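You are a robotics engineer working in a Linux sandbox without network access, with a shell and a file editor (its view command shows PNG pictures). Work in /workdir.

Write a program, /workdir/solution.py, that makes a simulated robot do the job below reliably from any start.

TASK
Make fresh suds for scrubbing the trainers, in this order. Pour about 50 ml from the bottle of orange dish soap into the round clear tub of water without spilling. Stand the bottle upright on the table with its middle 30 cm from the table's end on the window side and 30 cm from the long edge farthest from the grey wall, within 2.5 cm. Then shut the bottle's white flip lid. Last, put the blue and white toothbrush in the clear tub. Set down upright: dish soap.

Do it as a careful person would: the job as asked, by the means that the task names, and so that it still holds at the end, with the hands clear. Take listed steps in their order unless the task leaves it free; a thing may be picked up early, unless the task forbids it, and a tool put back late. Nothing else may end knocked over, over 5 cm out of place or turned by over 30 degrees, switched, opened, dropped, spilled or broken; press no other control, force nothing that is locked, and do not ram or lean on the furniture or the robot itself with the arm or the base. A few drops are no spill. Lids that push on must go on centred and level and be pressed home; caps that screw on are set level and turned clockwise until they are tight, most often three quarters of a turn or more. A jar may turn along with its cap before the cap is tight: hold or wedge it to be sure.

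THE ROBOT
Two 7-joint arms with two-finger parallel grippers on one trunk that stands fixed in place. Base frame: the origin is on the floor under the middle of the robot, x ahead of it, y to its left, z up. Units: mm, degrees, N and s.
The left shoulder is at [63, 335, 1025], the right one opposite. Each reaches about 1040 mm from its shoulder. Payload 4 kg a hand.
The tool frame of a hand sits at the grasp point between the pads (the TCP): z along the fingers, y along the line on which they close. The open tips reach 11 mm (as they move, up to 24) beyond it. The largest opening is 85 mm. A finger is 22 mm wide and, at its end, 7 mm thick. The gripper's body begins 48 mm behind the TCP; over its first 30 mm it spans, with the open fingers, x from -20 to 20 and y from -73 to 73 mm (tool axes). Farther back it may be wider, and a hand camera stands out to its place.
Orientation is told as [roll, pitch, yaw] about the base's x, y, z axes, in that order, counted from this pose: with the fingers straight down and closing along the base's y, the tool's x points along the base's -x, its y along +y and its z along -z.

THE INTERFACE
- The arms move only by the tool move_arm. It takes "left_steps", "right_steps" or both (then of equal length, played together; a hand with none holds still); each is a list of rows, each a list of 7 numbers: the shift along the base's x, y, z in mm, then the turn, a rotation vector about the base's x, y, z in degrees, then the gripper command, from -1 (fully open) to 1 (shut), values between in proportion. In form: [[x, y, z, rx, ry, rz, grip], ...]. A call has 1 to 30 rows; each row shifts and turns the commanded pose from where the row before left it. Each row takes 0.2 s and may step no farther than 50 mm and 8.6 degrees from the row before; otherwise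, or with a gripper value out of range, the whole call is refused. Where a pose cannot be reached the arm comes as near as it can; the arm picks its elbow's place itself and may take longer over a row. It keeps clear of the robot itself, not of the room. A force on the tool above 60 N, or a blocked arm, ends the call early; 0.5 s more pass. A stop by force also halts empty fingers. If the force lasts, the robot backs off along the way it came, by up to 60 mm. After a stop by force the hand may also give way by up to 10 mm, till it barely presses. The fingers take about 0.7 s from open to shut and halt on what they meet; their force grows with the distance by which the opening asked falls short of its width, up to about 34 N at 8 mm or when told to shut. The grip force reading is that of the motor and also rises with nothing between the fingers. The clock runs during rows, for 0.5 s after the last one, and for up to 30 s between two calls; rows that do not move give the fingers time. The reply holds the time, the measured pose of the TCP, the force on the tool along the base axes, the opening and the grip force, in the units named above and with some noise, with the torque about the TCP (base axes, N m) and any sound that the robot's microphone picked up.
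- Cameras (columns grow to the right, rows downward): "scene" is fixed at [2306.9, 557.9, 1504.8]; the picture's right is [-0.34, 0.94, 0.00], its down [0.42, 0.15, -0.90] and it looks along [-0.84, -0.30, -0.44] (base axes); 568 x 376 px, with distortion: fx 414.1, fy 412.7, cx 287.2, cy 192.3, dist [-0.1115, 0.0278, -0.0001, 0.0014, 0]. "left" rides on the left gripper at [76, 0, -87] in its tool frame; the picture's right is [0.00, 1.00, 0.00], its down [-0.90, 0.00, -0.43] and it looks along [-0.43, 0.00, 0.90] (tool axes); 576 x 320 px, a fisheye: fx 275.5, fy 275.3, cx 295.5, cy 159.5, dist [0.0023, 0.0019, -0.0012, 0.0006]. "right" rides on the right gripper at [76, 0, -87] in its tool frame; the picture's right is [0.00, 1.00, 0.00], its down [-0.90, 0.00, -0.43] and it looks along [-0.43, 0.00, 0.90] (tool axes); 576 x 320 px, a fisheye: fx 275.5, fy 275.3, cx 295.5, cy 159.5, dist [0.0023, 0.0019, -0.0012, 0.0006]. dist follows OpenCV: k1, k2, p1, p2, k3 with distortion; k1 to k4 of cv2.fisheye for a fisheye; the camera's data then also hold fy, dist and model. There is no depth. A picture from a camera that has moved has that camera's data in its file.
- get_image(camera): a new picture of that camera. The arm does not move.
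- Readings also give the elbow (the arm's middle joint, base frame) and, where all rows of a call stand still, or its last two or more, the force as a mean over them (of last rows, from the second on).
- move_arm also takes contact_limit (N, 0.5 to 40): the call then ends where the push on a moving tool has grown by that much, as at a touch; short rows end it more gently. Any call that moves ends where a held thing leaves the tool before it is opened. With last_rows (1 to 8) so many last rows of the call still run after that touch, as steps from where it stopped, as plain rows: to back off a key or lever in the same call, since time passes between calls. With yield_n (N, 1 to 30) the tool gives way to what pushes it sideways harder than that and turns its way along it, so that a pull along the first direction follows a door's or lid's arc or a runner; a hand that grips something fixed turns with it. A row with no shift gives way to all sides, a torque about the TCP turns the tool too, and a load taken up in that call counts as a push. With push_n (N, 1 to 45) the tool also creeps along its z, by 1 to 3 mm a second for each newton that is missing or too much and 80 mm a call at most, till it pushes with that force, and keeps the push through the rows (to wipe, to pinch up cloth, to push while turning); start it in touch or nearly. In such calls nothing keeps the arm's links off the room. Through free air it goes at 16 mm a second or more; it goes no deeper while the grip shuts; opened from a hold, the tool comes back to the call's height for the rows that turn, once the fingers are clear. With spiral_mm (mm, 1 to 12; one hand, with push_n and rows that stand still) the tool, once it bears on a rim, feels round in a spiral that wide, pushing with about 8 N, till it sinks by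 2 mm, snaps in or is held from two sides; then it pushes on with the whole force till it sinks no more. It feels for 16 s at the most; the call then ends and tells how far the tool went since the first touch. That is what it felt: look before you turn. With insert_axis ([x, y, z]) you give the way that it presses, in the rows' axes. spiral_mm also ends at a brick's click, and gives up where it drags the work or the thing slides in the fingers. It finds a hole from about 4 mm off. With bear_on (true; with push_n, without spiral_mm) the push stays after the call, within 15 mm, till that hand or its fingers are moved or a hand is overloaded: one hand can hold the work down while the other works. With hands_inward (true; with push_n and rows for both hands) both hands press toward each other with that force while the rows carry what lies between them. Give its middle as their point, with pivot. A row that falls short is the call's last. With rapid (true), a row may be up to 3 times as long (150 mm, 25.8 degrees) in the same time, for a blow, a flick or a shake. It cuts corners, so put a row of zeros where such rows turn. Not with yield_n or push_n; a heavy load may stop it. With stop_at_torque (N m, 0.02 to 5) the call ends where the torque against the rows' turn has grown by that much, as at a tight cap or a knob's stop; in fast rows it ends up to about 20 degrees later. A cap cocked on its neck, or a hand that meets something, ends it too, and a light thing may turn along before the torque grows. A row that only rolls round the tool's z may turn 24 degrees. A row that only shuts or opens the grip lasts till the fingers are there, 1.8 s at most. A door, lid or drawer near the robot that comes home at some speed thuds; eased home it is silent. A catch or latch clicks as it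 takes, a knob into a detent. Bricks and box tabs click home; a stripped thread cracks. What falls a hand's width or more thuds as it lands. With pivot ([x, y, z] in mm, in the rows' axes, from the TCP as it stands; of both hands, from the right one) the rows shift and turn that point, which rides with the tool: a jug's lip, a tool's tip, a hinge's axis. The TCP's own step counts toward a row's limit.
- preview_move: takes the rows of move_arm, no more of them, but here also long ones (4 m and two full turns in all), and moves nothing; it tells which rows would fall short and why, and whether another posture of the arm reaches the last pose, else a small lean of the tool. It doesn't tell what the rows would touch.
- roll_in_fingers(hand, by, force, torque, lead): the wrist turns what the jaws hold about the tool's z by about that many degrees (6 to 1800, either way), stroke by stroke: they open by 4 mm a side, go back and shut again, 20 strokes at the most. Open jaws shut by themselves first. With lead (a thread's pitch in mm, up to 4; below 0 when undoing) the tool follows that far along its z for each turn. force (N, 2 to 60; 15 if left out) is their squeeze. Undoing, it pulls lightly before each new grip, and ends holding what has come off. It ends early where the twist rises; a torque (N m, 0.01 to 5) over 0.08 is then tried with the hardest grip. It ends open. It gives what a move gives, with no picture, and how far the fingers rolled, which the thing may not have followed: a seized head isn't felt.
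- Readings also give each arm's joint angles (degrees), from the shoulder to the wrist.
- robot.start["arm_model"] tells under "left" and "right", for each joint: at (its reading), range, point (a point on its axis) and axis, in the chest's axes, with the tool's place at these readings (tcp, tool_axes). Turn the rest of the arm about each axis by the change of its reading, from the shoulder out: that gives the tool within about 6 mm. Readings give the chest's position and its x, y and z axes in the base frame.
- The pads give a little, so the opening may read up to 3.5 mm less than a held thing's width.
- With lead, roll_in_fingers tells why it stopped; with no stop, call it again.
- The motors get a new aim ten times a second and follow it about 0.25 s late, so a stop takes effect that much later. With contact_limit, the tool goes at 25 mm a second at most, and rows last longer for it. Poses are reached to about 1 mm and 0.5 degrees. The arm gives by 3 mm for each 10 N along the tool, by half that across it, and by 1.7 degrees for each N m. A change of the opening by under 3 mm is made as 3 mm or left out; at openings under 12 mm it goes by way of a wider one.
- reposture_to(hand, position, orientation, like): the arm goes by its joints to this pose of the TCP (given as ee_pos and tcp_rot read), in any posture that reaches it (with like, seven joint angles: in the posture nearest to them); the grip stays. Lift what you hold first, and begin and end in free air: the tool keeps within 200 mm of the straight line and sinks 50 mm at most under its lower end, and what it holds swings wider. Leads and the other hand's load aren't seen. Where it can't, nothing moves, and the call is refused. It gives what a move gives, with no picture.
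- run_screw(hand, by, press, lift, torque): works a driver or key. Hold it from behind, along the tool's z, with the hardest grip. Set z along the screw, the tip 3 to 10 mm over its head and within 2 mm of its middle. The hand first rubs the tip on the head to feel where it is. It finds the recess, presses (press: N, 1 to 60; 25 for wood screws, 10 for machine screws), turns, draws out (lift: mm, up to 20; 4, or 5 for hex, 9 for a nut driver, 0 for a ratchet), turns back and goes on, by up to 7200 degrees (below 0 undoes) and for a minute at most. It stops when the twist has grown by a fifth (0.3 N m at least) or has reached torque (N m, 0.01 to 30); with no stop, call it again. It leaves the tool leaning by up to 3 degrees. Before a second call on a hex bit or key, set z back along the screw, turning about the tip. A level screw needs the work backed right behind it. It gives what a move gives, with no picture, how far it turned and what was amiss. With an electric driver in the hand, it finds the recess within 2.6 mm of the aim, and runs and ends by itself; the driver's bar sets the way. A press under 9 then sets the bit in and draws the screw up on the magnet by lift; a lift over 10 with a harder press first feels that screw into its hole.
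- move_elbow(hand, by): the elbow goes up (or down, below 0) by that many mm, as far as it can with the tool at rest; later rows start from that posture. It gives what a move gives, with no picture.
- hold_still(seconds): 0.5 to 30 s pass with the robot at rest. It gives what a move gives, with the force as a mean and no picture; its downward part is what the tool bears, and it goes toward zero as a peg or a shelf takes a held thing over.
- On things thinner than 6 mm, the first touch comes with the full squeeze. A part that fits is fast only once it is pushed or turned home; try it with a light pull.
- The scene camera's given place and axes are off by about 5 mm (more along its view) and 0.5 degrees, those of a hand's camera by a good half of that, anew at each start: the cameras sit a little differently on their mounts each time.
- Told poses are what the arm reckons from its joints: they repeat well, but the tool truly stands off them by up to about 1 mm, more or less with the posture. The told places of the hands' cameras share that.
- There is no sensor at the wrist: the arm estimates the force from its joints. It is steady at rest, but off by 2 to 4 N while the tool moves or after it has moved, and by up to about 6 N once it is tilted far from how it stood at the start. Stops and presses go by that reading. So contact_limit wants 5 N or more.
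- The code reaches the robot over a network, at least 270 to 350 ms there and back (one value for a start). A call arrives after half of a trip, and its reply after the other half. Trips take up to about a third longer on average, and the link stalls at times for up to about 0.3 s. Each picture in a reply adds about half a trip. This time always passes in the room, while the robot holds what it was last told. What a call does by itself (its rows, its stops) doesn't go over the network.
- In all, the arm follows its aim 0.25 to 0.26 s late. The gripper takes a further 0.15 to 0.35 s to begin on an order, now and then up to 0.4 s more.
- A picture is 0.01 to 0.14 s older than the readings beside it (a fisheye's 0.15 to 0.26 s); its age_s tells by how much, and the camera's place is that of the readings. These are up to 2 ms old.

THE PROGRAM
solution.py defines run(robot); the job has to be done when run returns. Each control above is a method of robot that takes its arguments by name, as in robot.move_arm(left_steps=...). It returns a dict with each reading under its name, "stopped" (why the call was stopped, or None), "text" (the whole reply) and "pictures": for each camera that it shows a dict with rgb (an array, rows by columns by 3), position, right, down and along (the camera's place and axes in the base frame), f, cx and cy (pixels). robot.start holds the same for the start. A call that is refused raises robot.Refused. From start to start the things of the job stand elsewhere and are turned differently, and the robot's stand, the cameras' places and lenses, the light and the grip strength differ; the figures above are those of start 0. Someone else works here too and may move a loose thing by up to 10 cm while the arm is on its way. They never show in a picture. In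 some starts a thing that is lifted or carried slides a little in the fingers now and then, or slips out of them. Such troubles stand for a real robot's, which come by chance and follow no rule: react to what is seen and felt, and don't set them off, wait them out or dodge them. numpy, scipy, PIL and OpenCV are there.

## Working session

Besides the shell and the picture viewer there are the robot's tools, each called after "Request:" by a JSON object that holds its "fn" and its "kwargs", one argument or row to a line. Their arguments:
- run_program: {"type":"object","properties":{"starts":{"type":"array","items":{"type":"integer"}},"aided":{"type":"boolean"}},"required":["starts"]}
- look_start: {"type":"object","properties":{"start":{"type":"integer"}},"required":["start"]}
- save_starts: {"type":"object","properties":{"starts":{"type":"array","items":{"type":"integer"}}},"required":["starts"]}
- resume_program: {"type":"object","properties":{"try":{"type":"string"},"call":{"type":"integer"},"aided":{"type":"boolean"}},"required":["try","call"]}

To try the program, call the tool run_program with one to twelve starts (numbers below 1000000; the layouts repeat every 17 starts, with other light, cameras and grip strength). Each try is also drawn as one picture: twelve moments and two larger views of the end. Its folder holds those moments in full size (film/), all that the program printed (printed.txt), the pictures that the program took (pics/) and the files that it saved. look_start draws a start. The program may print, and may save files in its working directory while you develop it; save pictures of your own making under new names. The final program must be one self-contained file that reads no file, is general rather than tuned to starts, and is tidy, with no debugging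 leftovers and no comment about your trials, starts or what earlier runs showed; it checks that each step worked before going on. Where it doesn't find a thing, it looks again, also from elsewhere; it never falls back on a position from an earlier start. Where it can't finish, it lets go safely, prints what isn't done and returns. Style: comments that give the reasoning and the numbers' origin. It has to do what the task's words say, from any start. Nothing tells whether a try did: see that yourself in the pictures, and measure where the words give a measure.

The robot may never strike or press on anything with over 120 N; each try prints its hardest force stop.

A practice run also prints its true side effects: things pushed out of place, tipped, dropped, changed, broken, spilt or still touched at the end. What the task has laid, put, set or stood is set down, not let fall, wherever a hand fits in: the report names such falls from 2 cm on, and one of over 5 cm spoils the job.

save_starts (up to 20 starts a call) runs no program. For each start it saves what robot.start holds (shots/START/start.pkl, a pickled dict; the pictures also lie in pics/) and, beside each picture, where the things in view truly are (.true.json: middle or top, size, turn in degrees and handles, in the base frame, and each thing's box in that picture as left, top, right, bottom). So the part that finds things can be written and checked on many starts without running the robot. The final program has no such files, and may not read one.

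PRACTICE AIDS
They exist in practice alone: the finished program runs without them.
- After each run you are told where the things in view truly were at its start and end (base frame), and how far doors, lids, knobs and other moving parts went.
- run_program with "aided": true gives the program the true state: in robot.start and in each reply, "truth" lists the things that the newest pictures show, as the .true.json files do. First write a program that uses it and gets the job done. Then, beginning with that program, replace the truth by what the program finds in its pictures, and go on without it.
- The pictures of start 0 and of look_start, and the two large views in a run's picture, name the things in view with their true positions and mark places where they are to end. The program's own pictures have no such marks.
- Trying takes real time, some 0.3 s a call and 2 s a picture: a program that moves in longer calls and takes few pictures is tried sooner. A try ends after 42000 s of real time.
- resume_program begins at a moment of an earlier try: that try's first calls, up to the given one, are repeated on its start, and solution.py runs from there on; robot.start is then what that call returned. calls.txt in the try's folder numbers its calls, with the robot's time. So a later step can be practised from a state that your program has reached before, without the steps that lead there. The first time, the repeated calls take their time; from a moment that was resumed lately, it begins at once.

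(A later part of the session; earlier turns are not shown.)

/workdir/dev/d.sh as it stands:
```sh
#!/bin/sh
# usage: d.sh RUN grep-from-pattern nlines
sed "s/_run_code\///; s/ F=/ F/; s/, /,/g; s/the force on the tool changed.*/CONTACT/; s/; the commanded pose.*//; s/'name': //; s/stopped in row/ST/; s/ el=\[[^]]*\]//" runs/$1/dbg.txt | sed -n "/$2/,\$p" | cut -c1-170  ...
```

Request:
{"fn": "run_program", "kwargs": {
  "starts": [1,2,4,5,6,8,10,11],
  "aided": true
}}

```text
start 1: the program ran to its end; ended at 232 s after 97 calls; force stops 0; side effects: none; picture: runs/017_start1/film.png
truly, at the start (base frame, mm): dish soap bottle middle [796.0, -109.0, 843.0], turned -72.0 degrees; clear water tub middle [703.0, 249.0, 748.0], turned 180.0 degrees; shoe washing table top [997.0, -15.0, 720.0], turned 180.0 degrees; dish soap flip lid middle [803.0, -130.0, 987.0], turned to 88.0 degrees (shut 0.0, open 150.0); blue toothbrush middle [504.0, 265.0, 728.0], turned -92.0 degrees; water sprayer trigger middle [569.0, 148.0, 908.0], turned to -0.0 degrees (shut 0.0, open 24.0); clear water sprayer middle [576.0, 108.0, 837.0], turned -80.0 degrees; red brush pot middle [532.0, -168.0, 763.0], turned 180.0 degrees; green brush pot middle [632.0, -150.0, 763.0], turned 180.0 degrees
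truly, at the end (base frame, mm): dish soap bottle middle [797.0, -199.0, 843.0], turned -135.0 degrees; clear water tub middle [703.0, 249.0, 748.0], turned 180.0 degrees; shoe washing table top [997.0, -15.0, 720.0], turned 180.0 degrees; dish soap flip lid middle [797.0, -199.0, 973.0], turned to -0.0 degrees (shut 0.0, open 150.0); blue toothbrush middle [695.0, 279.0, 769.0], turned -75.0 degrees; water sprayer trigger middle [569.0, 148.0, 908.0], turned to -0.0 degrees (shut 0.0, open 24.0); clear water sprayer middle [576.0, 108.0, 837.0], turned -80.0 degrees; green brush pot middle [632.0, -150.0, 763.0], turned 180.0 degrees; red brush pot middle [532.0, -168.0, 763.0], turned 180.0 degrees; beige shoelace middle [604.0, 339.0, 723.0]; beige shoelace middle [599.0, 344.0, 722.0]
truly, parts that move: dish soap flip lid turns from 0 (shut) to 150 (open) degrees: 88 at the start, -0 to 88.3 on the way, -0 at the end; water sprayer trigger turns from 0 (shut) to 24 (open) degrees: -0 at the start, -0 to -0 on the way, -0 at the end; white left trainer tongue turns from 0 (shut) to 150 (open) degrees: 45.8 at the start, 45.8 to 45.8 on the way, 45.8 at the end; white right trainer tongue turns from 0 (shut) to 150 (open) degrees: 150 at the start, 150 to 150 on the way, 150 at the end
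FAULT survey
The level has sunk by 14.9 mm: 49 ml are poured.
Done: pouring the soap.
Done: standing the bottle.
Done: shutting the lid.
Done: putting the toothbrush in the tub.

start 2: the program ran to its end; ended at 282 s after 123 calls; force stops 0; side effects: shoe brush was pushed out of place; toothbrush was dropped, not set down; blue toothbrush was let fall 5 cm into its place; picture: runs/017_start2/film.png
truly, at the start (base frame, mm): dish soap bottle middle [653.0, 90.0, 843.0], turned -72.0 degrees; clear water tub middle [753.0, 349.0, 748.0], turned 180.0 degrees; shoe washing table top [1047.0, 85.0, 720.0], turned 180.0 degrees; dish soap flip lid middle [660.0, 69.0, 987.0], turned to 88.0 degrees (shut 0.0, open 150.0); blue toothbrush middle [602.0, 368.0, 729.0], turned 111.0 degrees; water sprayer trigger middle [619.0, 248.0, 908.0], turned to -0.0 degrees (shut 0.0, open 24.0); clear water sprayer middle [626.0, 208.0, 837.0], turned -80.0 degrees
truly, at the end (base frame, mm): dish soap bottle middle [842.0, -97.0, 843.0], turned -135.0 degrees; clear water tub middle [755.0, 351.0, 748.0], turned -176.0 degrees; shoe washing table top [1047.0, 85.0, 720.0], turned 180.0 degrees; dish soap flip lid middle [842.0, -97.0, 973.0], turned to -0.0 degrees (shut 0.0, open 150.0); blue toothbrush middle [835.0, 446.0, 754.0], turned -124.0 degrees; water sprayer trigger middle [619.0, 248.0, 908.0], turned to -0.0 degrees (shut 0.0, open 24.0); clear water sprayer middle [626.0, 208.0, 837.0], turned -80.0 degrees; yellow soap tub middle [801.0, 169.0, 764.0], turned -163.0 degrees; green brush pot middle [682.0, -50.0, 763.0], turned 180.0 degrees; red brush pot middle [582.0, -68.0, 763.0], turned 180.0 degrees; beige shoelace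 middle [654.0, 439.0, 723.0]; beige shoelace middle [649.0, 445.0, 722.0]
truly, parts that move: dish soap flip lid turns from 0 (shut) to 150 (open) degrees: 88 at the start, -0 to 88 on the way, -0 at the end; water sprayer trigger turns from 0 (shut) to 24 (open) degrees: -0 at the start, -0 to -0 on the way, -0 at the end; white right trainer tongue turns from 0 (shut) to 150 (open) degrees: 150 at the start, 150 to 150 on the way, 150 at the end
FAULT look
Once more: the bottle is no longer where it was.
The level has sunk by 14.9 mm: 49 ml are poured.
Done: pouring the soap.
Done: standing the bottle.
Done: shutting the lid.
Once more: the toothbrush in the tub could not be seen.
Once more: the left hand ended 113 mm off its aim (stopped in row 6 (left hand): the held thing left the tool; the commanded pose is now the measured one).
Once more: the left hand ended 41 mm off its aim (stopped in row 14 (left hand): the held thing left the tool; the commanded pose is now the measured one).
Stopped: the toothbrush lies where the left hand can't take it.
Not done: putting the toothbrush in the tub.

start 4: the program ran to its end; ended at 118 s after 50 calls; force stops 0; side effects: none; picture: runs/017_start4/film.png
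truly, at the start (base frame, mm): dish soap bottle middle [788.0, -159.0, 843.0], turned -72.0 degrees; clear water tub middle [753.0, 199.0, 748.0], turned 180.0 degrees; shoe washing table top [1047.0, -65.0, 720.0], turned 180.0 degrees; dish soap flip lid middle [795.0, -180.0, 987.0], turned to 88.0 degrees (shut 0.0, open 150.0); blue toothbrush middle [592.0, 204.0, 728.0], turned -48.0 degrees; water sprayer trigger middle [619.0, 98.0, 908.0], turned to -0.0 degrees (shut 0.0, open 24.0); clear water sprayer middle [626.0, 58.0, 837.0], turned -80.0 degrees
truly, at the end (base frame, mm): dish soap bottle middle [839.0, -262.0, 843.0], turned -135.0 degrees; clear water tub middle [753.0, 199.0, 748.0], turned 180.0 degrees; shoe washing table top [1047.0, -65.0, 720.0], turned 180.0 degrees; dish soap flip lid middle [823.0, -278.0, 987.0], turned to 89.2 degrees (shut 0.0, open 150.0); blue toothbrush middle [592.0, 204.0, 728.0], turned -48.0 degrees; green brush pot middle [682.0, -200.0, 763.0], turned 180.0 degrees; red brush pot middle [582.0, -218.0, 763.0], turned 180.0 degrees; water sprayer trigger middle [619.0, 98.0, 908.0], turned to -0.0 degrees (shut 0.0, open 24.0); clear water sprayer middle [626.0, 58.0, 837.0], turned -80.0 degrees; yellow soap tub middle [801.0, 19.0, 764.0], turned -163.0 degrees
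truly, parts that move: dish soap flip lid turns from 0 (shut) to 150 (open) degrees: 88 at the start, 88 to 89.2 on the way, 89.2 at the end; water sprayer trigger turns from 0 (shut) to 24 (open) degrees: -0 at the start, -0 to -0 on the way, -0 at the end; white right trainer tongue turns from 0 (shut) to 150 (open) degrees: 150 at the start, 150 to 150 on the way, 150 at the end
FAULT pulse
Stopped: forced.
Not done: pouring the soap; standing the bottle; shutting the lid; putting the toothbrush in the tub.

start 5: the program ran to its end; ended at 239 s after 103 calls; force stops 0; side effects: none; picture: runs/017_start5/film.png
truly, at the start (base frame, mm): dish soap bottle middle [790.0, -96.0, 843.0], turned -72.0 degrees; clear water tub middle [753.0, 249.0, 748.0], turned 180.0 degrees; shoe washing table top [1047.0, -15.0, 720.0], turned 180.0 degrees; dish soap flip lid middle [797.0, -117.0, 987.0], turned to 88.0 degrees (shut 0.0, open 150.0); blue toothbrush middle [579.0, 292.0, 730.0], turned 75.0 degrees; water sprayer trigger middle [619.0, 148.0, 908.0], turned to -0.0 degrees (shut 0.0, open 24.0); clear water sprayer middle [626.0, 108.0, 837.0], turned -80.0 degrees
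truly, at the end (base frame, mm): dish soap bottle middle [840.0, -197.0, 843.0], turned -136.0 degrees; clear water tub middle [759.0, 245.0, 748.0], turned 179.0 degrees; shoe washing table top [1047.0, -15.0, 720.0], turned 180.0 degrees; dish soap flip lid middle [840.0, -197.0, 973.0], turned to -0.0 degrees (shut 0.0, open 150.0); blue toothbrush middle [764.0, 279.0, 766.0], turned -105.0 degrees; water sprayer trigger middle [619.0, 148.0, 908.0], turned to -0.0 degrees (shut 0.0, open 24.0); clear water sprayer middle [626.0, 108.0, 837.0], turned -80.0 degrees; red brush pot middle [582.0, -168.0, 763.0], turned 180.0 degrees; green brush pot middle [682.0, -150.0, 763.0], turned 180.0 degrees; beige shoelace middle [654.0, 339.0, 723.0]; beige shoelace middle [650.0, 344.0, 722.0]
truly, parts that move: dish soap flip lid turns from 0 (shut) to 150 (open) degrees: 88 at the start, -0 to 88.2 on the way, -0 at the end; water sprayer trigger turns from 0 (shut) to 24 (open) degrees: -0 at the start, -0 to -0 on the way, -0 at the end; white right trainer tongue turns from 0 (shut) to 150 (open) degrees: 150 at the start, 150 to 150 on the way, 150 at the end
FAULT tub
The level has sunk by 15.1 mm: 50 ml are poured.
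Done: pouring the soap.
Done: standing the bottle.
Done: shutting the lid.
Once more: the left hand ended 117 mm off its aim (stopped in row 24 (left hand): the held thing left the tool; the commanded pose is now the measured one).
Done: putting the toothbrush in the tub.

start 6: the program ran to its end; ended at 245 s after 103 calls; force stops 0; side effects: none; picture: runs/017_start6/film.png
truly, at the start (base frame, mm): dish soap bottle middle [641.0, 7.0, 843.0], turned -72.0 degrees; clear water tub middle [703.0, 249.0, 748.0], turned 180.0 degrees; shoe washing table top [997.0, -15.0, 720.0], turned 180.0 degrees; dish soap flip lid middle [648.0, -14.0, 987.0], turned to 88.0 degrees (shut 0.0, open 150.0); blue toothbrush middle [538.0, 285.0, 731.0], turned -92.0 degrees; water sprayer trigger middle [569.0, 148.0, 908.0], turned to -0.0 degrees (shut 0.0, open 24.0); clear water sprayer middle [576.0, 108.0, 837.0], turned -80.0 degrees; red brush pot middle [532.0, -168.0, 763.0], turned 180.0 degrees
truly, at the end (base frame, mm): dish soap bottle middle [793.0, -204.0, 843.0], turned -133.0 degrees; clear water tub middle [703.0, 249.0, 748.0], turned 180.0 degrees; shoe washing table top [997.0, -15.0, 720.0], turned 180.0 degrees; dish soap flip lid middle [793.0, -204.0, 973.0], turned to -0.0 degrees (shut 0.0, open 150.0); blue toothbrush middle [682.0, 273.0, 769.0], turned -47.0 degrees; water sprayer trigger middle [569.0, 148.0, 908.0], turned to -0.0 degrees (shut 0.0, open 24.0); clear water sprayer middle [576.0, 108.0, 837.0], turned -80.0 degrees; red brush pot middle [532.0, -168.0, 763.0], turned 180.0 degrees; green brush pot middle [632.0, -150.0, 763.0], turned 180.0 degrees; beige shoelace middle [603.0, 337.0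, 723.0]; beige shoelace middle [594.0, 341.0, 722.0]
truly, parts that move: dish soap flip lid turns from 0 (shut) to 150 (open) degrees: 88 at the start, -0 to 88.2 on the way, -0 at the end; water sprayer trigger turns from 0 (shut) to 24 (open) degrees: -0 at the start, -0 to -0 on the way, -0 at the end; white right trainer tongue turns from 0 (shut) to 150 (open) degrees: 150 at the start, 150 to 150 on the way, 150 at the end
FAULT place
The level has sunk by 15.2 mm: 50 ml are poured.
Done: pouring the soap.
Done: standing the bottle.
Done: shutting the lid.
Done: putting the toothbrush in the tub.

start 8: the program ran to its end; ended at 242 s after 104 calls; force stops 0; side effects: none; picture: runs/017_start8/film.png
truly, at the start (base frame, mm): dish soap bottle middle [641.0, -43.0, 843.0], turned -72.0 degrees; clear water tub middle [703.0, 199.0, 748.0], turned 180.0 degrees; shoe washing table top [997.0, -65.0, 720.0], turned 180.0 degrees; dish soap flip lid middle [648.0, -64.0, 987.0], turned to 88.0 degrees (shut 0.0, open 150.0); blue toothbrush middle [581.0, 366.0, 728.0], turned 34.0 degrees; water sprayer trigger middle [569.0, 98.0, 908.0], turned to -0.0 degrees (shut 0.0, open 24.0); clear water sprayer middle [576.0, 58.0, 837.0], turned -80.0 degrees
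truly, at the end (base frame, mm): dish soap bottle middle [793.0, -247.0, 843.0], turned -136.0 degrees; clear water tub middle [699.0, 189.0, 748.0], turned 179.0 degrees; shoe washing table top [997.0, -65.0, 720.0], turned 180.0 degrees; dish soap flip lid middle [793.0, -247.0, 973.0], turned to -0.0 degrees (shut 0.0, open 150.0); blue toothbrush middle [708.0, 219.0, 769.0], turned -105.0 degrees; water sprayer trigger middle [569.0, 98.0, 908.0], turned to -0.0 degrees (shut 0.0, open 24.0); clear water sprayer middle [576.0, 58.0, 837.0], turned -80.0 degrees; red brush pot middle [532.0, -218.0, 763.0], turned 180.0 degrees; green brush pot middle [632.0, -200.0, 763.0], turned 180.0 degrees; beige shoelace middle [596.0, 293.0, 724.0]; beige shoelace middle [602.0, 292.0, 722.0]
truly, parts that move: dish soap flip lid turns from 0 (shut) to 150 (open) degrees: 88 at the start, -0 to 88.1 on the way, -0 at the end; water sprayer trigger turns from 0 (shut) to 24 (open) degrees: -0 at the start, -0 to -0 on the way, -0 at the end; white right trainer tongue turns from 0 (shut) to 150 (open) degrees: 150 at the start, 150 to 150 on the way, 150 at the end
FAULT near
Once more: the bottle stands where the right hand can't take it.
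Once more: the right hand ended 6 mm off its aim (stopped in row 7 (right hand): the held thing left the tool; the commanded pose is now the measured one).
The level has sunk by 14.9 mm: 49 ml are poured.
Done: pouring the soap.
Done: standing the bottle.
Done: shutting the lid.
Done: putting the toothbrush in the tub.

start 10: the program ran to its end; ended at 107 s after 45 calls; force stops 0; side effects: none; picture: runs/017_start10/film.png
truly, at the start (base frame, mm): dish soap bottle middle [783.0, -76.0, 843.0], turned -72.0 degrees; clear water tub middle [753.0, 249.0, 748.0], turned 180.0 degrees; shoe washing table top [1047.0, -15.0, 720.0], turned 180.0 degrees; dish soap flip lid middle [790.0, -97.0, 987.0], turned to 88.0 degrees (shut 0.0, open 150.0); blue toothbrush middle [626.0, 210.0, 728.0], turned -52.0 degrees; water sprayer trigger middle [619.0, 148.0, 908.0], turned to -0.0 degrees (shut 0.0, open 24.0); clear water sprayer middle [626.0, 108.0, 837.0], turned -80.0 degrees; red brush pot middle [582.0, -168.0, 763.0], turned 180.0 degrees
truly, at the end (base frame, mm): dish soap bottle middle [752.0, 396.0, 843.0], turned -44.0 degrees; clear water tub middle [753.0, 249.0, 748.0], turned 180.0 degrees; shoe washing table top [1047.0, -15.0, 720.0], turned 180.0 degrees; dish soap flip lid middle [768.0, 380.0, 987.0], turned to 88.1 degrees (shut 0.0, open 150.0); blue toothbrush middle [626.0, 210.0, 728.0], turned -52.0 degrees; beige shoelace middle [648.0, 344.0, 722.0]; beige shoelace middle [654.0, 339.0, 723.0]; water sprayer trigger middle [619.0, 148.0, 908.0], turned to -0.0 degrees (shut 0.0, open 24.0); clear water sprayer middle [626.0, 108.0, 837.0], turned -80.0 degrees; long shoe brush middle [896.0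, 319.0, 762.0], turned -94.0 degrees; green brush pot middle [682.0, -150.0, 763.0], turned 180.0 degrees; red brush pot middle [582.0, -168.0, 763.0], turned 180.0 degrees; yellow soap tub middle [801.0, 69.0, 764.0], turned -163.0 degrees; white right trainer middle [1060.0, 250.0, 778.0], turned 50.0 degrees
truly, parts that move: dish soap flip lid turns from 0 (shut) to 150 (open) degrees: 88 at the start, 88 to 88.1 on the way, 88.1 at the end; water sprayer trigger turns from 0 (shut) to 24 (open) degrees: -0 at the start, -0 to -0 on the way, -0 at the end; white right trainer tongue turns from 0 (shut) to 150 (open) degrees: 150 at the start, 150 to 150 on the way, 150 at the end
FAULT back
The level has sunk by 14.8 mm: 49 ml are poured.
Done: pouring the soap.
Stopped: forced.
Not done: standing the bottle; shutting the lid; putting the toothbrush in the tub.

start 11: the program ran to its end; ended at 221 s after 90 calls; force stops 0; side effects: none; picture: runs/017_start11/film.png
truly, at the start (base frame, mm): dish soap bottle middle [599.0, -19.0, 843.0], turned -72.0 degrees; clear water tub middle [703.0, 249.0, 748.0], turned 180.0 degrees; shoe washing table top [997.0, -15.0, 720.0], turned 180.0 degrees; dish soap flip lid middle [606.0, -40.0, 987.0], turned to 88.0 degrees (shut 0.0, open 150.0); blue toothbrush middle [576.0, 210.0, 728.0], turned -52.0 degrees; water sprayer trigger middle [569.0, 148.0, 908.0], turned to -0.0 degrees (shut 0.0, open 24.0); clear water sprayer middle [576.0, 108.0, 837.0], turned -80.0 degrees; red brush pot middle [532.0, -168.0, 763.0], turned 180.0 degrees; green brush pot middle [632.0, -150.0, 763.0], turned 180.0 degrees
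truly, at the end (base frame, mm): dish soap bottle middle [798.0, -199.0, 843.0], turned -135.0 degrees; clear water tub middle [703.0, 249.0, 748.0], turned 180.0 degrees; shoe washing table top [997.0, -15.0, 720.0], turned 180.0 degrees; dish soap flip lid middle [798.0, -199.0, 973.0], turned to -0.0 degrees (shut 0.0, open 150.0); blue toothbrush middle [682.0, 274.0, 769.0], turned -62.0 degrees; water sprayer trigger middle [569.0, 148.0, 908.0], turned to -0.0 degrees (shut 0.0, open 24.0); clear water sprayer middle [576.0, 108.0, 837.0], turned -80.0 degrees; green brush pot middle [632.0, -150.0, 763.0], turned 180.0 degrees; red brush pot middle [532.0, -168.0, 763.0], turned 180.0 degrees; beige shoelace middle [604.0, 339.0, 723.0]; beige shoelace middle [598.0, 344.0, 722.0]
truly, parts that move: dish soap flip lid turns from 0 (shut) to 150 (open) degrees: 88 at the start, -0 to 88.2 on the way, -0 at the end; water sprayer trigger turns from 0 (shut) to 24 (open) degrees: -0 at the start, -0 to -0 on the way, -0 at the end; white right trainer tongue turns from 0 (shut) to 150 (open) degrees: 150 at the start, 150 to 150 on the way, 150 at the end
FAULT None
The level has sunk by 14.1 mm: 46 ml are poured.
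Done: pouring the soap.
Done: standing the bottle.
Done: shutting the lid.
Done: putting the toothbrush in the tub.
```

```bash
cd /workdir && sh dev/d.sh 017_start2 put_brush 90
```

```text
#76 [318] t=184.2 put_brush/reposture reposture_to left p=[542.3,279.8,1116.2] F[0.3,-0.5,-0.1]  w=85.2 q=[21,2,12,101,6,46,-11]  
#77 [319] t=185.3 put_brush/reposture/move 1 left p=[542.3,280.0,1116.4] F[0.2,-0.7,-0.4]  w=85.2 q=[20,2,12,101,5,46,-11]  
#78 [322] t=188.8 watch_tub/_se/search/move 12 right p=[644.8,124.5,1068.0] F[0.1,-0.4,0.9]  w=85.2 q=[-11,54,-66,89,13,3,38]  
#79 [323] PIC 19 right put_brush/watch_tub/_se/search/look
   > find_tub [748.6 348.5 720. ] fit [0.54]
#80 [325] PIC 20 left retry/move_brush/_se/search/look
   > find_tub [752.3 351.9 720. ] fit [0.83]
#81 [326] PIC 21 left retry/move_brush/_se/search/look
   > find_brush Brush(tip=([570.1,452.9,727. ]),heading=111.68633024990027) fit [0.58,0.74,0.74,0.51]
FAULT look brush
   > plan_brush (([580.8,390.7,745.5]),([767.9,397.4,795.5]),([-0., 0.,-1.]),([ 0.6, 0.1,-0.8]),{95: 0.0,110: 0.0,125: 0.0,140: 0.0,155: 0.0}) fit []
#82 [333] t=196.5 put_brush/retry/move_brush/move 18 left p=[580.8,390.9,835.8] F[-1.3,-0.3,-0.1]  w=36.4 q=[-3,41,6,87,-5,52,79]  
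#83 [335] PIC 22 left put_brush/retry/move_brush/look
   > find_brush Brush(tip=([567.5,456.8,727. ]),heading=112.36190043759647) fit [0.63,0.67,0.67,0.57]
#84 [337] t=199.3 put_brush/retry/move_brush/move 6 left p=[592.4,395.6,760.4] F[-2.4,-0.1,0.5]  w=36.4 q=[-4,49,5,87,-5,43,80]  
#85 [339] t=200.7 put_brush/retry/move_brush/move 2 left p=[593.6,395.5,745.4] F[-1.9,-0.9,-0.2]  w=36.4 q=[-5,51,4,87,-6,42,80]  
#86 [341] t=202.4 put_brush/retry/move_brush/grip 1 left p=[593.5,395.5,745.5] F[-1.8,-0.9,-0.1] [-1.8,-0.91,-0.19] w=8.8 q=[-5,51,4,87,-6,42,80]  
#87 [355] t=209.0 put_brush/retry/move_brush/move 29 left p=[767.2,396.7,870.4] F[-0.5,-0.4,-2.3]  w=8.8 q=[7,44,19,91,-59,12,4]  
#88 [356] PIC 23 right put_brush/retry/move_brush/look
   > find_tub [749.1 348.1 720. ] fit [0.52]
#89 [362] t=212.6 put_brush/retry/move_brush/move 10 left p=[768.1,397.9,796.5] F[-1.1,-1.1,1.1]  w=8.8 q=[-8,52,-5,92,-57,-6,12]  
#90 [371] t=214.0 put_brush/retry/move_brush/grip 1 left p=[768.1,397.6,797.5] F[-0.5,-1.8,2.7] [-0.87,-1.8,2.52] w=26.0 q=[-6,51,-3,92,-58,-5,12]  
#91 [374] t=216.4 put_brush/retry/move_brush/move 7 left p=[723.9,392.0,848.0] F[-0.9,0.9,1.5]  w=25.6 q=[-6,42,-2,101,-58,-4,11]  
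#92 [378] t=219.4 put_brush/retry/move_brush/move 11 left p=[541.9,280.7,1116.0] F[-1.0,0.5,0.6]  w=25.6 q=[54,1,46,102,4,45,-9]  
#93 [380] t=221.3 put_brush/retry/move_brush/grip 1 left p=[542.1,280.5,1116.0] F[-0.9,0.4,0.6] [-0.84,0.37,0.69] w=85.2 q=[54,1,46,102,4,46,-9]  
#94 [381] PIC 24 left retry/move_brush/_se/search/look
   > find_brush Brush(tip=([871.5,502.7,728. ]),heading=27.802487342513782) fit [0.44,0.51,0.52,0.44]
#95 [384] t=224.2 move_brush/_se/search/move 6 left p=[542.2,411.3,1116.0] F[0.3,0.5,-0.3]  w=85.2 q=[35,4,57,100,-24,51,31]  
#96 [385] PIC 25 left retry/move_brush/_se/search/look
   > find_brush Brush(tip=([877.6,502.9,728. ]),heading=19.004532134819737) fit [0.46,0.53,0.53,0.5]
#97 [389] t=227.9 move_brush/_se/search/move 6 left p=[542.6,280.4,1115.5] F[-0.6,0.4,0.3]  w=85.2 q=[50,1,43,102,4,46,-10]  
#98 [390] PIC 26 left retry/move_brush/_se/search/look
   > find_tub [754.1 353.8 720. ] fit [0.83]
#99 [391] PIC 27 left retry/move_brush/_se/search/look
   > find_brush Brush(tip=([720.3,453.6,727. ]),heading=196.1279290343922) fit [0.48,0.64,0.64,0.48]
   > plan_brush (([831.2,485.6,747.9]),([770.6,403.4,799.8]),([ 0.4, 0.1,-0.9]),([ 0.8, 0.4,-0.5]),{95: 0.0,110: 0.0,125: 0.0,140: 0.0,155: 0.0}) fit []
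#100 [399] t=235.1 put_brush/retry/move_brush/move 18 left p=[795.9,475.2,829.4] F[-0.2,0.1,0.3]  w=36.0 q=[6,60,37,63,-42,45,18]  
#101 [401] PIC 28 left put_brush/retry/move_brush/look
   > find_brush Brush(tip=([723.3,452.6,727. ]),heading=-162.84532697568338) fit [0.69,0.79,0.79,0.55]
#102 [404] t=238.6 put_brush/retry/move_brush/move 6 left p=[824.7,484.1,763.4] F[-1.7,0.1,0.1]  w=36.0 q=[2,68,35,56,-43,42,17]  
#103 [406] t=240.1 put_brush/retry/move_brush/move 3 left p=[831.4,485.6,747.4] F[-1.7,-1.5,-0.1]  w=36.0 q=[2,70,35,54,-43,42,16]  
#104 [408] t=241.5 put_brush/retry/move_brush/grip 1 left p=[831.3,485.6,747.2] F[-1.9,-1.4,-0.1] [-1.89,-1.39,-0.07] w=12.4 q=[2,70,35,54,-43,42,16]  
#105 [410] t=243.2 put_brush/retry/move_brush/move 17 left p=[831.6,485.6,828.2] F[-2.0,-0.2,2.0]  w=0.0 q=[3,64,38,52,-41,50,14] ST 6 (left hand): the held thing left th
#106 [413] t=244.9 put_brush/retry/move_brush/grip 1 left p=[831.5,485.8,828.4] F[-1.9,-0.3,1.8] [-1.96,-0.3,1.73] w=36.0 q=[3,64,38,52,-41,50,14]  
#107 [416] t=247.8 put_brush/retry/move_brush/move 9 left p=[831.5,486.2,980.1] F[-1.5,-1.6,-0.9]  w=36.0 q=[0,58,40,36,-36,70,6]  
#108 [419] t=251.2 put_brush/retry/move_brush/move 12 left p=[542.1,279.7,1115.5] F[-0.8,-0.7,-0.1]  w=36.0 q=[57,1,50,102,5,46,-10]  
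#109 [421] t=253.1 put_brush/retry/move_brush/grip 1 left p=[542.3,280.1,1116.0] F[-1.6,-0.5,-0.6] [-1.42,-0.5,-0.77] w=84.8 q=[57,1,50,102,4,46,-9]  
#110 [423] PIC 29 left retry/move_brush/_se/search/look
   > find_tub [754.2 354.  720. ] fit [0.83]
#111 [424] PIC 30 left retry/move_brush/_se/search/look
   > find_brush Brush(tip=([725.3,462.1,727. ]),heading=191.50899064678669) fit [0.54,0.7,0.7,0.48]
   > plan_brush (([838.4,485.1,747.9]),([770.7,403.6,799.8]),([ 0.4, 0.1,-0.9]),([ 0.8, 0.4,-0.5]),{95: 0.0,110: 0.0,125: 0.0,140: 0.0,155: 0.0}) fit []
#112 [432] t=260.4 put_brush/retry/move_brush/move 18 left p=[802.5,477.8,829.7] F[-0.5,0.1,1.0]  w=35.6 q=[4,60,36,62,-44,46,24]  
#113 [434] PIC 31 left put_brush/retry/move_brush/look
   > find_brush Brush(tip=([722. ,461.4,727. ]),heading=-169.7083907942005) fit [0.69,0.81,0.81,0.66]
#114 [437] t=263.3 put_brush/retry/move_brush/move 6 left p=[832.9,481.3,761.9] F[-2.1,1.1,-1.2]  w=35.6 q=[1,69,34,53,-45,44,22]  
#115 [438] t=264.5 put_brush/retry/move_brush/move 2 left p=[838.9,482.5,748.4] F[-1.6,-0.1,0.3]  w=35.6 q=[1,71,34,50,-44,44,21]  
#116 [441] t=266.9 put_brush/retry/move_brush/grip 1 left p=[839.0,482.4,748.9] F[-2.4,-2.2,2.9] [-1.74,-1.22,1.12] w=10.8 q=[1,71,35,51,-44,44,21]  
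#117 [450] t=270.8 put_brush/retry/move_brush/move 18 left p=[793.5,433.0,858.6] F[-1.5,-0.1,-0.6]  w=0.0 q=[3,48,10,91,-58,-7,21] ST 14 (left hand): the held thing left 
#118 [452] t=272.4 put_brush/retry/move_brush/grip 1 left p=[793.5,433.4,858.6] F[-2.0,0.2,-0.6] [-2.03,0.22,-0.64] w=36.0 q=[3,48,10,91,-58,-7,21]  
#119 [454] t=274.8 put_brush/retry/move_brush/move 8 left p=[793.0,433.1,980.1] F[-0.9,-1.7,-0.6]  w=36.0 q=[23,43,46,86,-56,19,7]  
#120 [457] t=278.8 put_brush/retry/move_brush/move 11 left p=[542.4,279.7,1116.8] F[-0.4,0.7,-0.6]  w=36.0 q=[80,1,74,102,3,46,-8]  
#121 [459] t=280.6 put_brush/retry/move_brush/grip 1 left p=[542.4,279.7,1116.8] F[-0.4,0.7,-0.6] [-0.43,0.72,-0.65] w=85.2 q=[80,1,74,102,3,46,-8]  
#122 [460] PIC 32 left retry/move_brush/_se/search/look
   > find_tub [754.4 354.4 720. ] fit [0.81]
#123 [462] PIC 33 left retry/move_brush/_se/search/look
   > find_brush Brush(tip=([812. ,389.4,727. ]),heading=-120.193745944878) fit [0.71,0.62,0.62,0.51]
```

View /workdir/runs/017_start2/film.png

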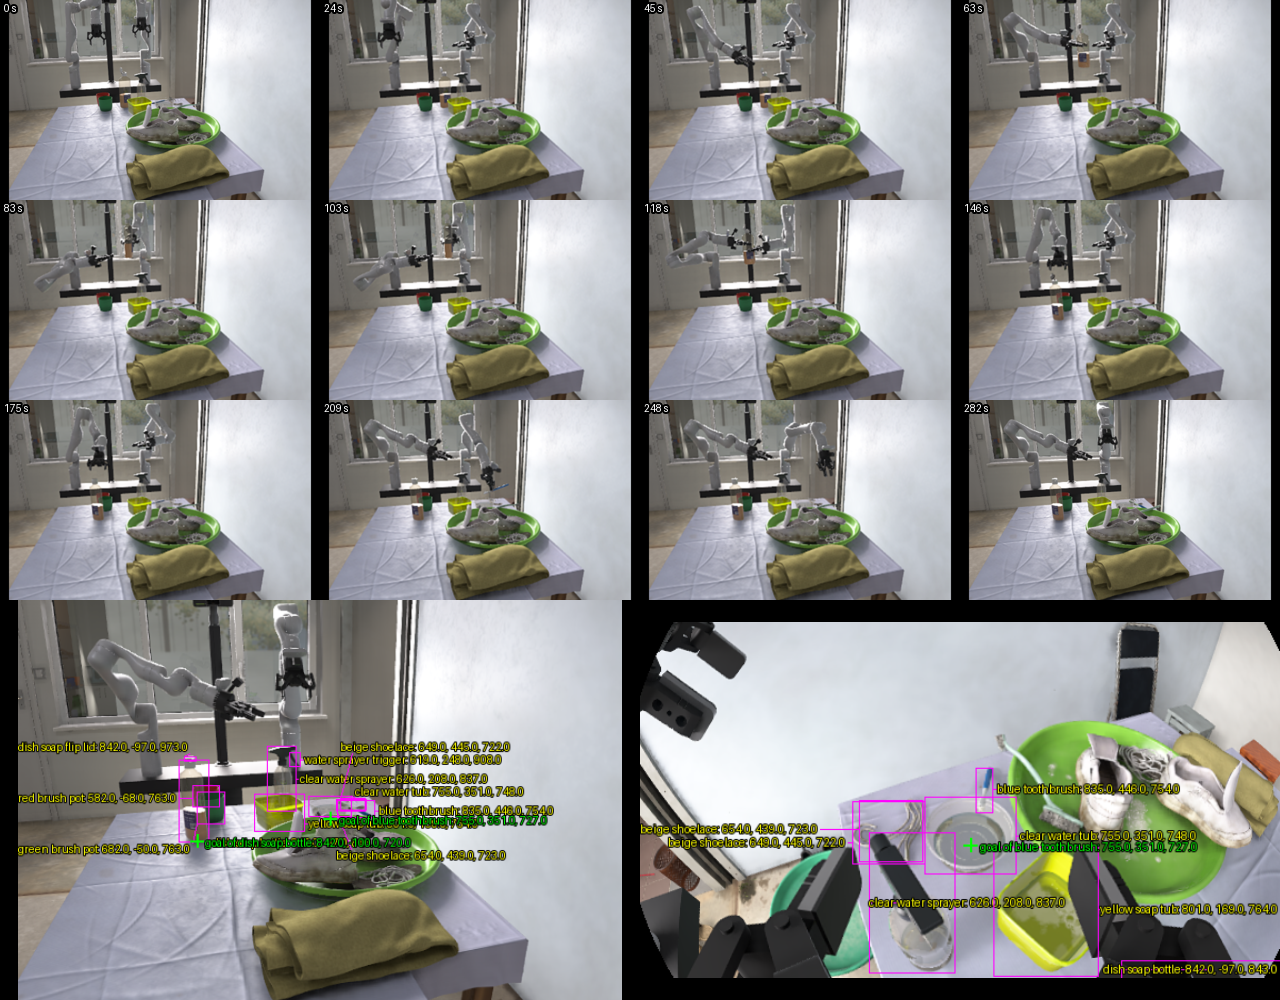

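```bash
cd /workdir && for f in runs/01[2-7]*/dbg.txt; do if grep -q "held thing left" $f; then echo == $f; grep -B3 "held thing left" $f | grep -v "find_\|PIC" | sed "s/ F=.* w=/ w=/; s/ q=.*el=\[[^]]*\]//; s/; the commanded.*//" | cut -c1-200; grep "plan_brush" $f | cut -c1-200; fi; done; echo; grep -h "move_brush/grip" runs/01[2-7]*/dbg.txt | grep -o "w=[0-9.]*" | sort | uniq -c | sort -k2.3 -n | head -20
```

```text
== runs/013_start23/dbg.txt
#77 [296] t=177.7 put_brush/retry/move_brush/move 2 left p=[536.6, 345.4, 745.0] w=35.7  
#78 [301] t=179.3 put_brush/retry/move_brush/grip 1 left p=[537.0, 345.4, 745.7] w=13.2  
#79 [306] t=180.5 put_brush/retry/move_brush/move 2 left p=[537.1, 346.3, 757.4] w=13.2  
#80 [314] t=182.7 put_brush/retry/move_brush/move 16 left p=[543.8, 345.7, 834.3] w=0.0 stopped in row 7 (left hand): the held thing left the tool
   > plan_brush (([539.5, 345.8, 745.5]), ([701. , 332. , 817.9]), ([-0., -0., -1.]), ([ 0. ,  0.4, -0.9]), {95: 0.0, 110: 0.017361111111111112, 125: 0.10069444444444445, 140: 0.10416666666666667, 155
   > plan_brush (([551.7, 320.6, 747.3]), ([665.4, 280.6, 801.5]), ([-0. , -0.2, -1. ]), ([-0.2,  0.2, -1. ]), {95: 0.0, 110: 0.0, 125: 0.013888888888888888, 140: 0.034722222222222224, 155: 0.07986111
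== runs/013_start33/dbg.txt
#79 [308] t=186.7 put_brush/retry/move_brush/grip 1 left p=[612.2, 255.2, 747.5] w=12.8  
#80 [312] t=188.1 put_brush/retry/move_brush/move 2 left p=[608.6, 254.0, 755.0] w=12.8  
#81 [314] t=189.1 put_brush/retry/move_brush/move 1 left p=[611.3, 253.7, 757.3] w=12.8  
#82 [319] t=191.2 put_brush/retry/move_brush/move 15 left p=[616.8, 254.2, 834.9] w=0.0 stopped in row 8 (left hand): the held thing left the tool
   > plan_brush (([608.8, 253.9, 745.5]), ([763.7, 255.1, 804.4]), ([-0., -0., -1.]), ([ 0.1,  0.4, -0.9]), {95: 0.041666666666666664, 110: 0.059027777777777776, 125: 0.020833333333333332, 140: 0.1076
   > plan_brush (([600.6, 325.3, 745.5]), ([791.2, 272.2, 817.9]), ([-0., -0., -1.]), ([ 0.2,  0.4, -0.9]), {95: 0.05555555555555555, 110: 0.1597222222222222, 125: 0.1736111111111111, 140: 0.083333333
== runs/014_start36/dbg.txt
#60 [272] t=143.9 stand_bottle/retry/fetch_bottle/move 10 right p=[854.7, -92.0, 869.9] w=85.1  
#61 [276] t=146.2 stand_bottle/retry/fetch_bottle/grip 1 right p=[854.3, -91.7, 869.6] w=54.0  
#62 [318] t=148.7 stand_bottle/retry/fetch_bottle/move 7 right p=[854.3, -92.3, 968.1] w=33.6 stopped in row 7 (right hand): the held thing left the tool
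   > plan_brush (([608.9, 355. , 747.3]), ([767.7, 392.7, 794.7]), ([ 0.1, -0.2, -1. ]), ([ 0.7,  0.2, -0.7]), {95: 0.0, 110: 0.0, 125: 0.0, 140: 0.0, 155: 0.0}) fit []
== runs/015_start9/dbg.txt
#112 [1463] t=281.9 put_brush/retry/move_brush/move 6 left p=[547.1, 350.4, 760.6] w=36.0  
#113 [1464] t=283.1 put_brush/retry/move_brush/move 2 left p=[546.7, 351.2, 745.3] w=36.0  
#114 [1466] t=284.7 put_brush/retry/move_brush/grip 1 left p=[547.4, 350.9, 745.8] w=11.2  
#115 [1469] t=286.6 put_brush/retry/move_brush/move 25 left p=[547.1, 351.1, 827.4] w=0.0 stopped in row 6 (left hand): the held thing left the tool
   > plan_brush (([547.6, 351.5, 745.5]), ([668.5, 340.9, 788.8]), ([-0.,  0., -1.]), ([-0.1, -0.6, -0.8]), {95: 0.0, 110: 0.0, 125: 0.0, 140: 0.0, 155: 0.0}) fit []
   > plan_brush (([552.4, 354.6, 745.5]), ([702.2, 382.5, 791. ]), ([-0.,  0., -1.]), ([ 0. ,  0.4, -0.9]), {95: 0.0, 110: 0.0, 125: 0.0, 140: 0.0, 155: 0.0}) fit []
== runs/017_start2/dbg.txt
#102 [404] t=238.6 put_brush/retry/move_brush/move 6 left p=[824.7, 484.1, 763.4] w=36.0  
#103 [406] t=240.1 put_brush/retry/move_brush/move 3 left p=[831.4, 485.6, 747.4] w=36.0  
#104 [408] t=241.5 put_brush/retry/move_brush/grip 1 left p=[831.3, 485.6, 747.2] w=12.4  
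#105 [410] t=243.2 put_brush/retry/move_brush/move 17 left p=[831.6, 485.6, 828.2] w=0.0 stopped in row 6 (left hand): the held thing left the tool
--
#114 [437] t=263.3 put_brush/retry/move_brush/move 6 left p=[832.9, 481.3, 761.9] w=35.6  
#115 [438] t=264.5 put_brush/retry/move_brush/move 2 left p=[838.9, 482.5, 748.4] w=35.6  
#116 [441] t=266.9 put_brush/retry/move_brush/grip 1 left p=[839.0, 482.4, 748.9] w=10.8  
#117 [450] t=270.8 put_brush/retry/move_brush/move 18 left p=[793.5, 433.0, 858.6] w=0.0 stopped in row 14 (left hand): the held thing left the tool
   > plan_brush (([580.8, 390.7, 745.5]), ([767.9, 397.4, 795.5]), ([-0.,  0., -1.]), ([ 0.6,  0.1, -0.8]), {95: 0.0, 110: 0.0, 125: 0.0, 140: 0.0, 155: 0.0}) fit []
   > plan_brush (([831.2, 485.6, 747.9]), ([770.6, 403.4, 799.8]), ([ 0.4,  0.1, -0.9]), ([ 0.8,  0.4, -0.5]), {95: 0.0, 110: 0.0, 125: 0.0, 140: 0.0, 155: 0.0}) fit []
   > plan_brush (([838.4, 485.1, 747.9]), ([770.7, 403.6, 799.8]), ([ 0.4,  0.1, -0.9]), ([ 0.8,  0.4, -0.5]), {95: 0.0, 110: 0.0, 125: 0.0, 140: 0.0, 155: 0.0}) fit []
== runs/017_start5/dbg.txt
#78 [298] t=184.2 put_brush/retry/move_brush/move 6 left p=[570.5, 273.3, 760.7] w=36.0  
#79 [299] t=185.4 put_brush/retry/move_brush/move 2 left p=[572.0, 274.2, 745.3] w=36.0  
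#80 [302] t=187.0 put_brush/retry/move_brush/grip 1 left p=[571.4, 273.6, 745.4] w=12.0  
#81 [313] t=192.5 put_brush/retry/move_brush/move 30 left p=[646.0, 317.9, 856.7] w=0.0 stopped in row 24 (left hand): the held thing left the tool
   > plan_brush (([575.4, 272.8, 745.5]), ([689.1, 345.6, 797.7]), ([ 0.,  0., -1.]), ([-0.1,  0.4, -0.9]), {95: 0.0, 110: 0.0, 125: 0.013888888888888888, 140: 0.0798611111111111, 155: 0.1875}) fit []
   > plan_brush (([595.7, 290.4, 745.5]), ([763.1, 295. , 797.7]), ([ 0.,  0., -1.]), ([ 0.1,  0.4, -0.9]), {95: 0.0, 110: 0.0, 125: 0.0, 140: 0.0, 155: 0.2569444444444444}) fit []
== runs/017_start8/dbg.txt
#22 [66] t=49.6 pour_soap/retry/fetch_bottle/move 9 right p=[644.2, -46.4, 870.5] w=85.2  
#23 [71] t=52.6 pour_soap/retry/fetch_bottle/grip 1 right p=[644.6, -46.8, 870.8] w=54.5  
#24 [90] t=54.7 pour_soap/retry/fetch_bottle/move 7 right p=[644.8, -46.3, 963.6] w=33.1 stopped in row 7 (right hand): the held thing left the tool
   > plan_brush (([559.6, 348.6, 745.5]), ([713.7, 237.3, 797.7]), ([ 0.,  0., -1.]), ([ 0.1,  0.4, -0.9]), {95: 0.0, 110: 0.0, 125: 0.03125, 140: 0.10416666666666667, 155: 0.1909722222222222}) fit []

      1 w=10.8
      1 w=11.5
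      1 w=11.7
      1 w=12.3
      1 w=12.4
      1 w=12.7
      1 w=13.6
      1 w=25.9
      1 w=35.9
      1 w=8.8
      1 w=84.7
      1 w=9.7
      2 w=11.3
      2 w=12.5
      2 w=13.3
      2 w=26.4
      2 w=9.6
      3 w=26.1
      4 w=85.3
      5 w=12.0
```

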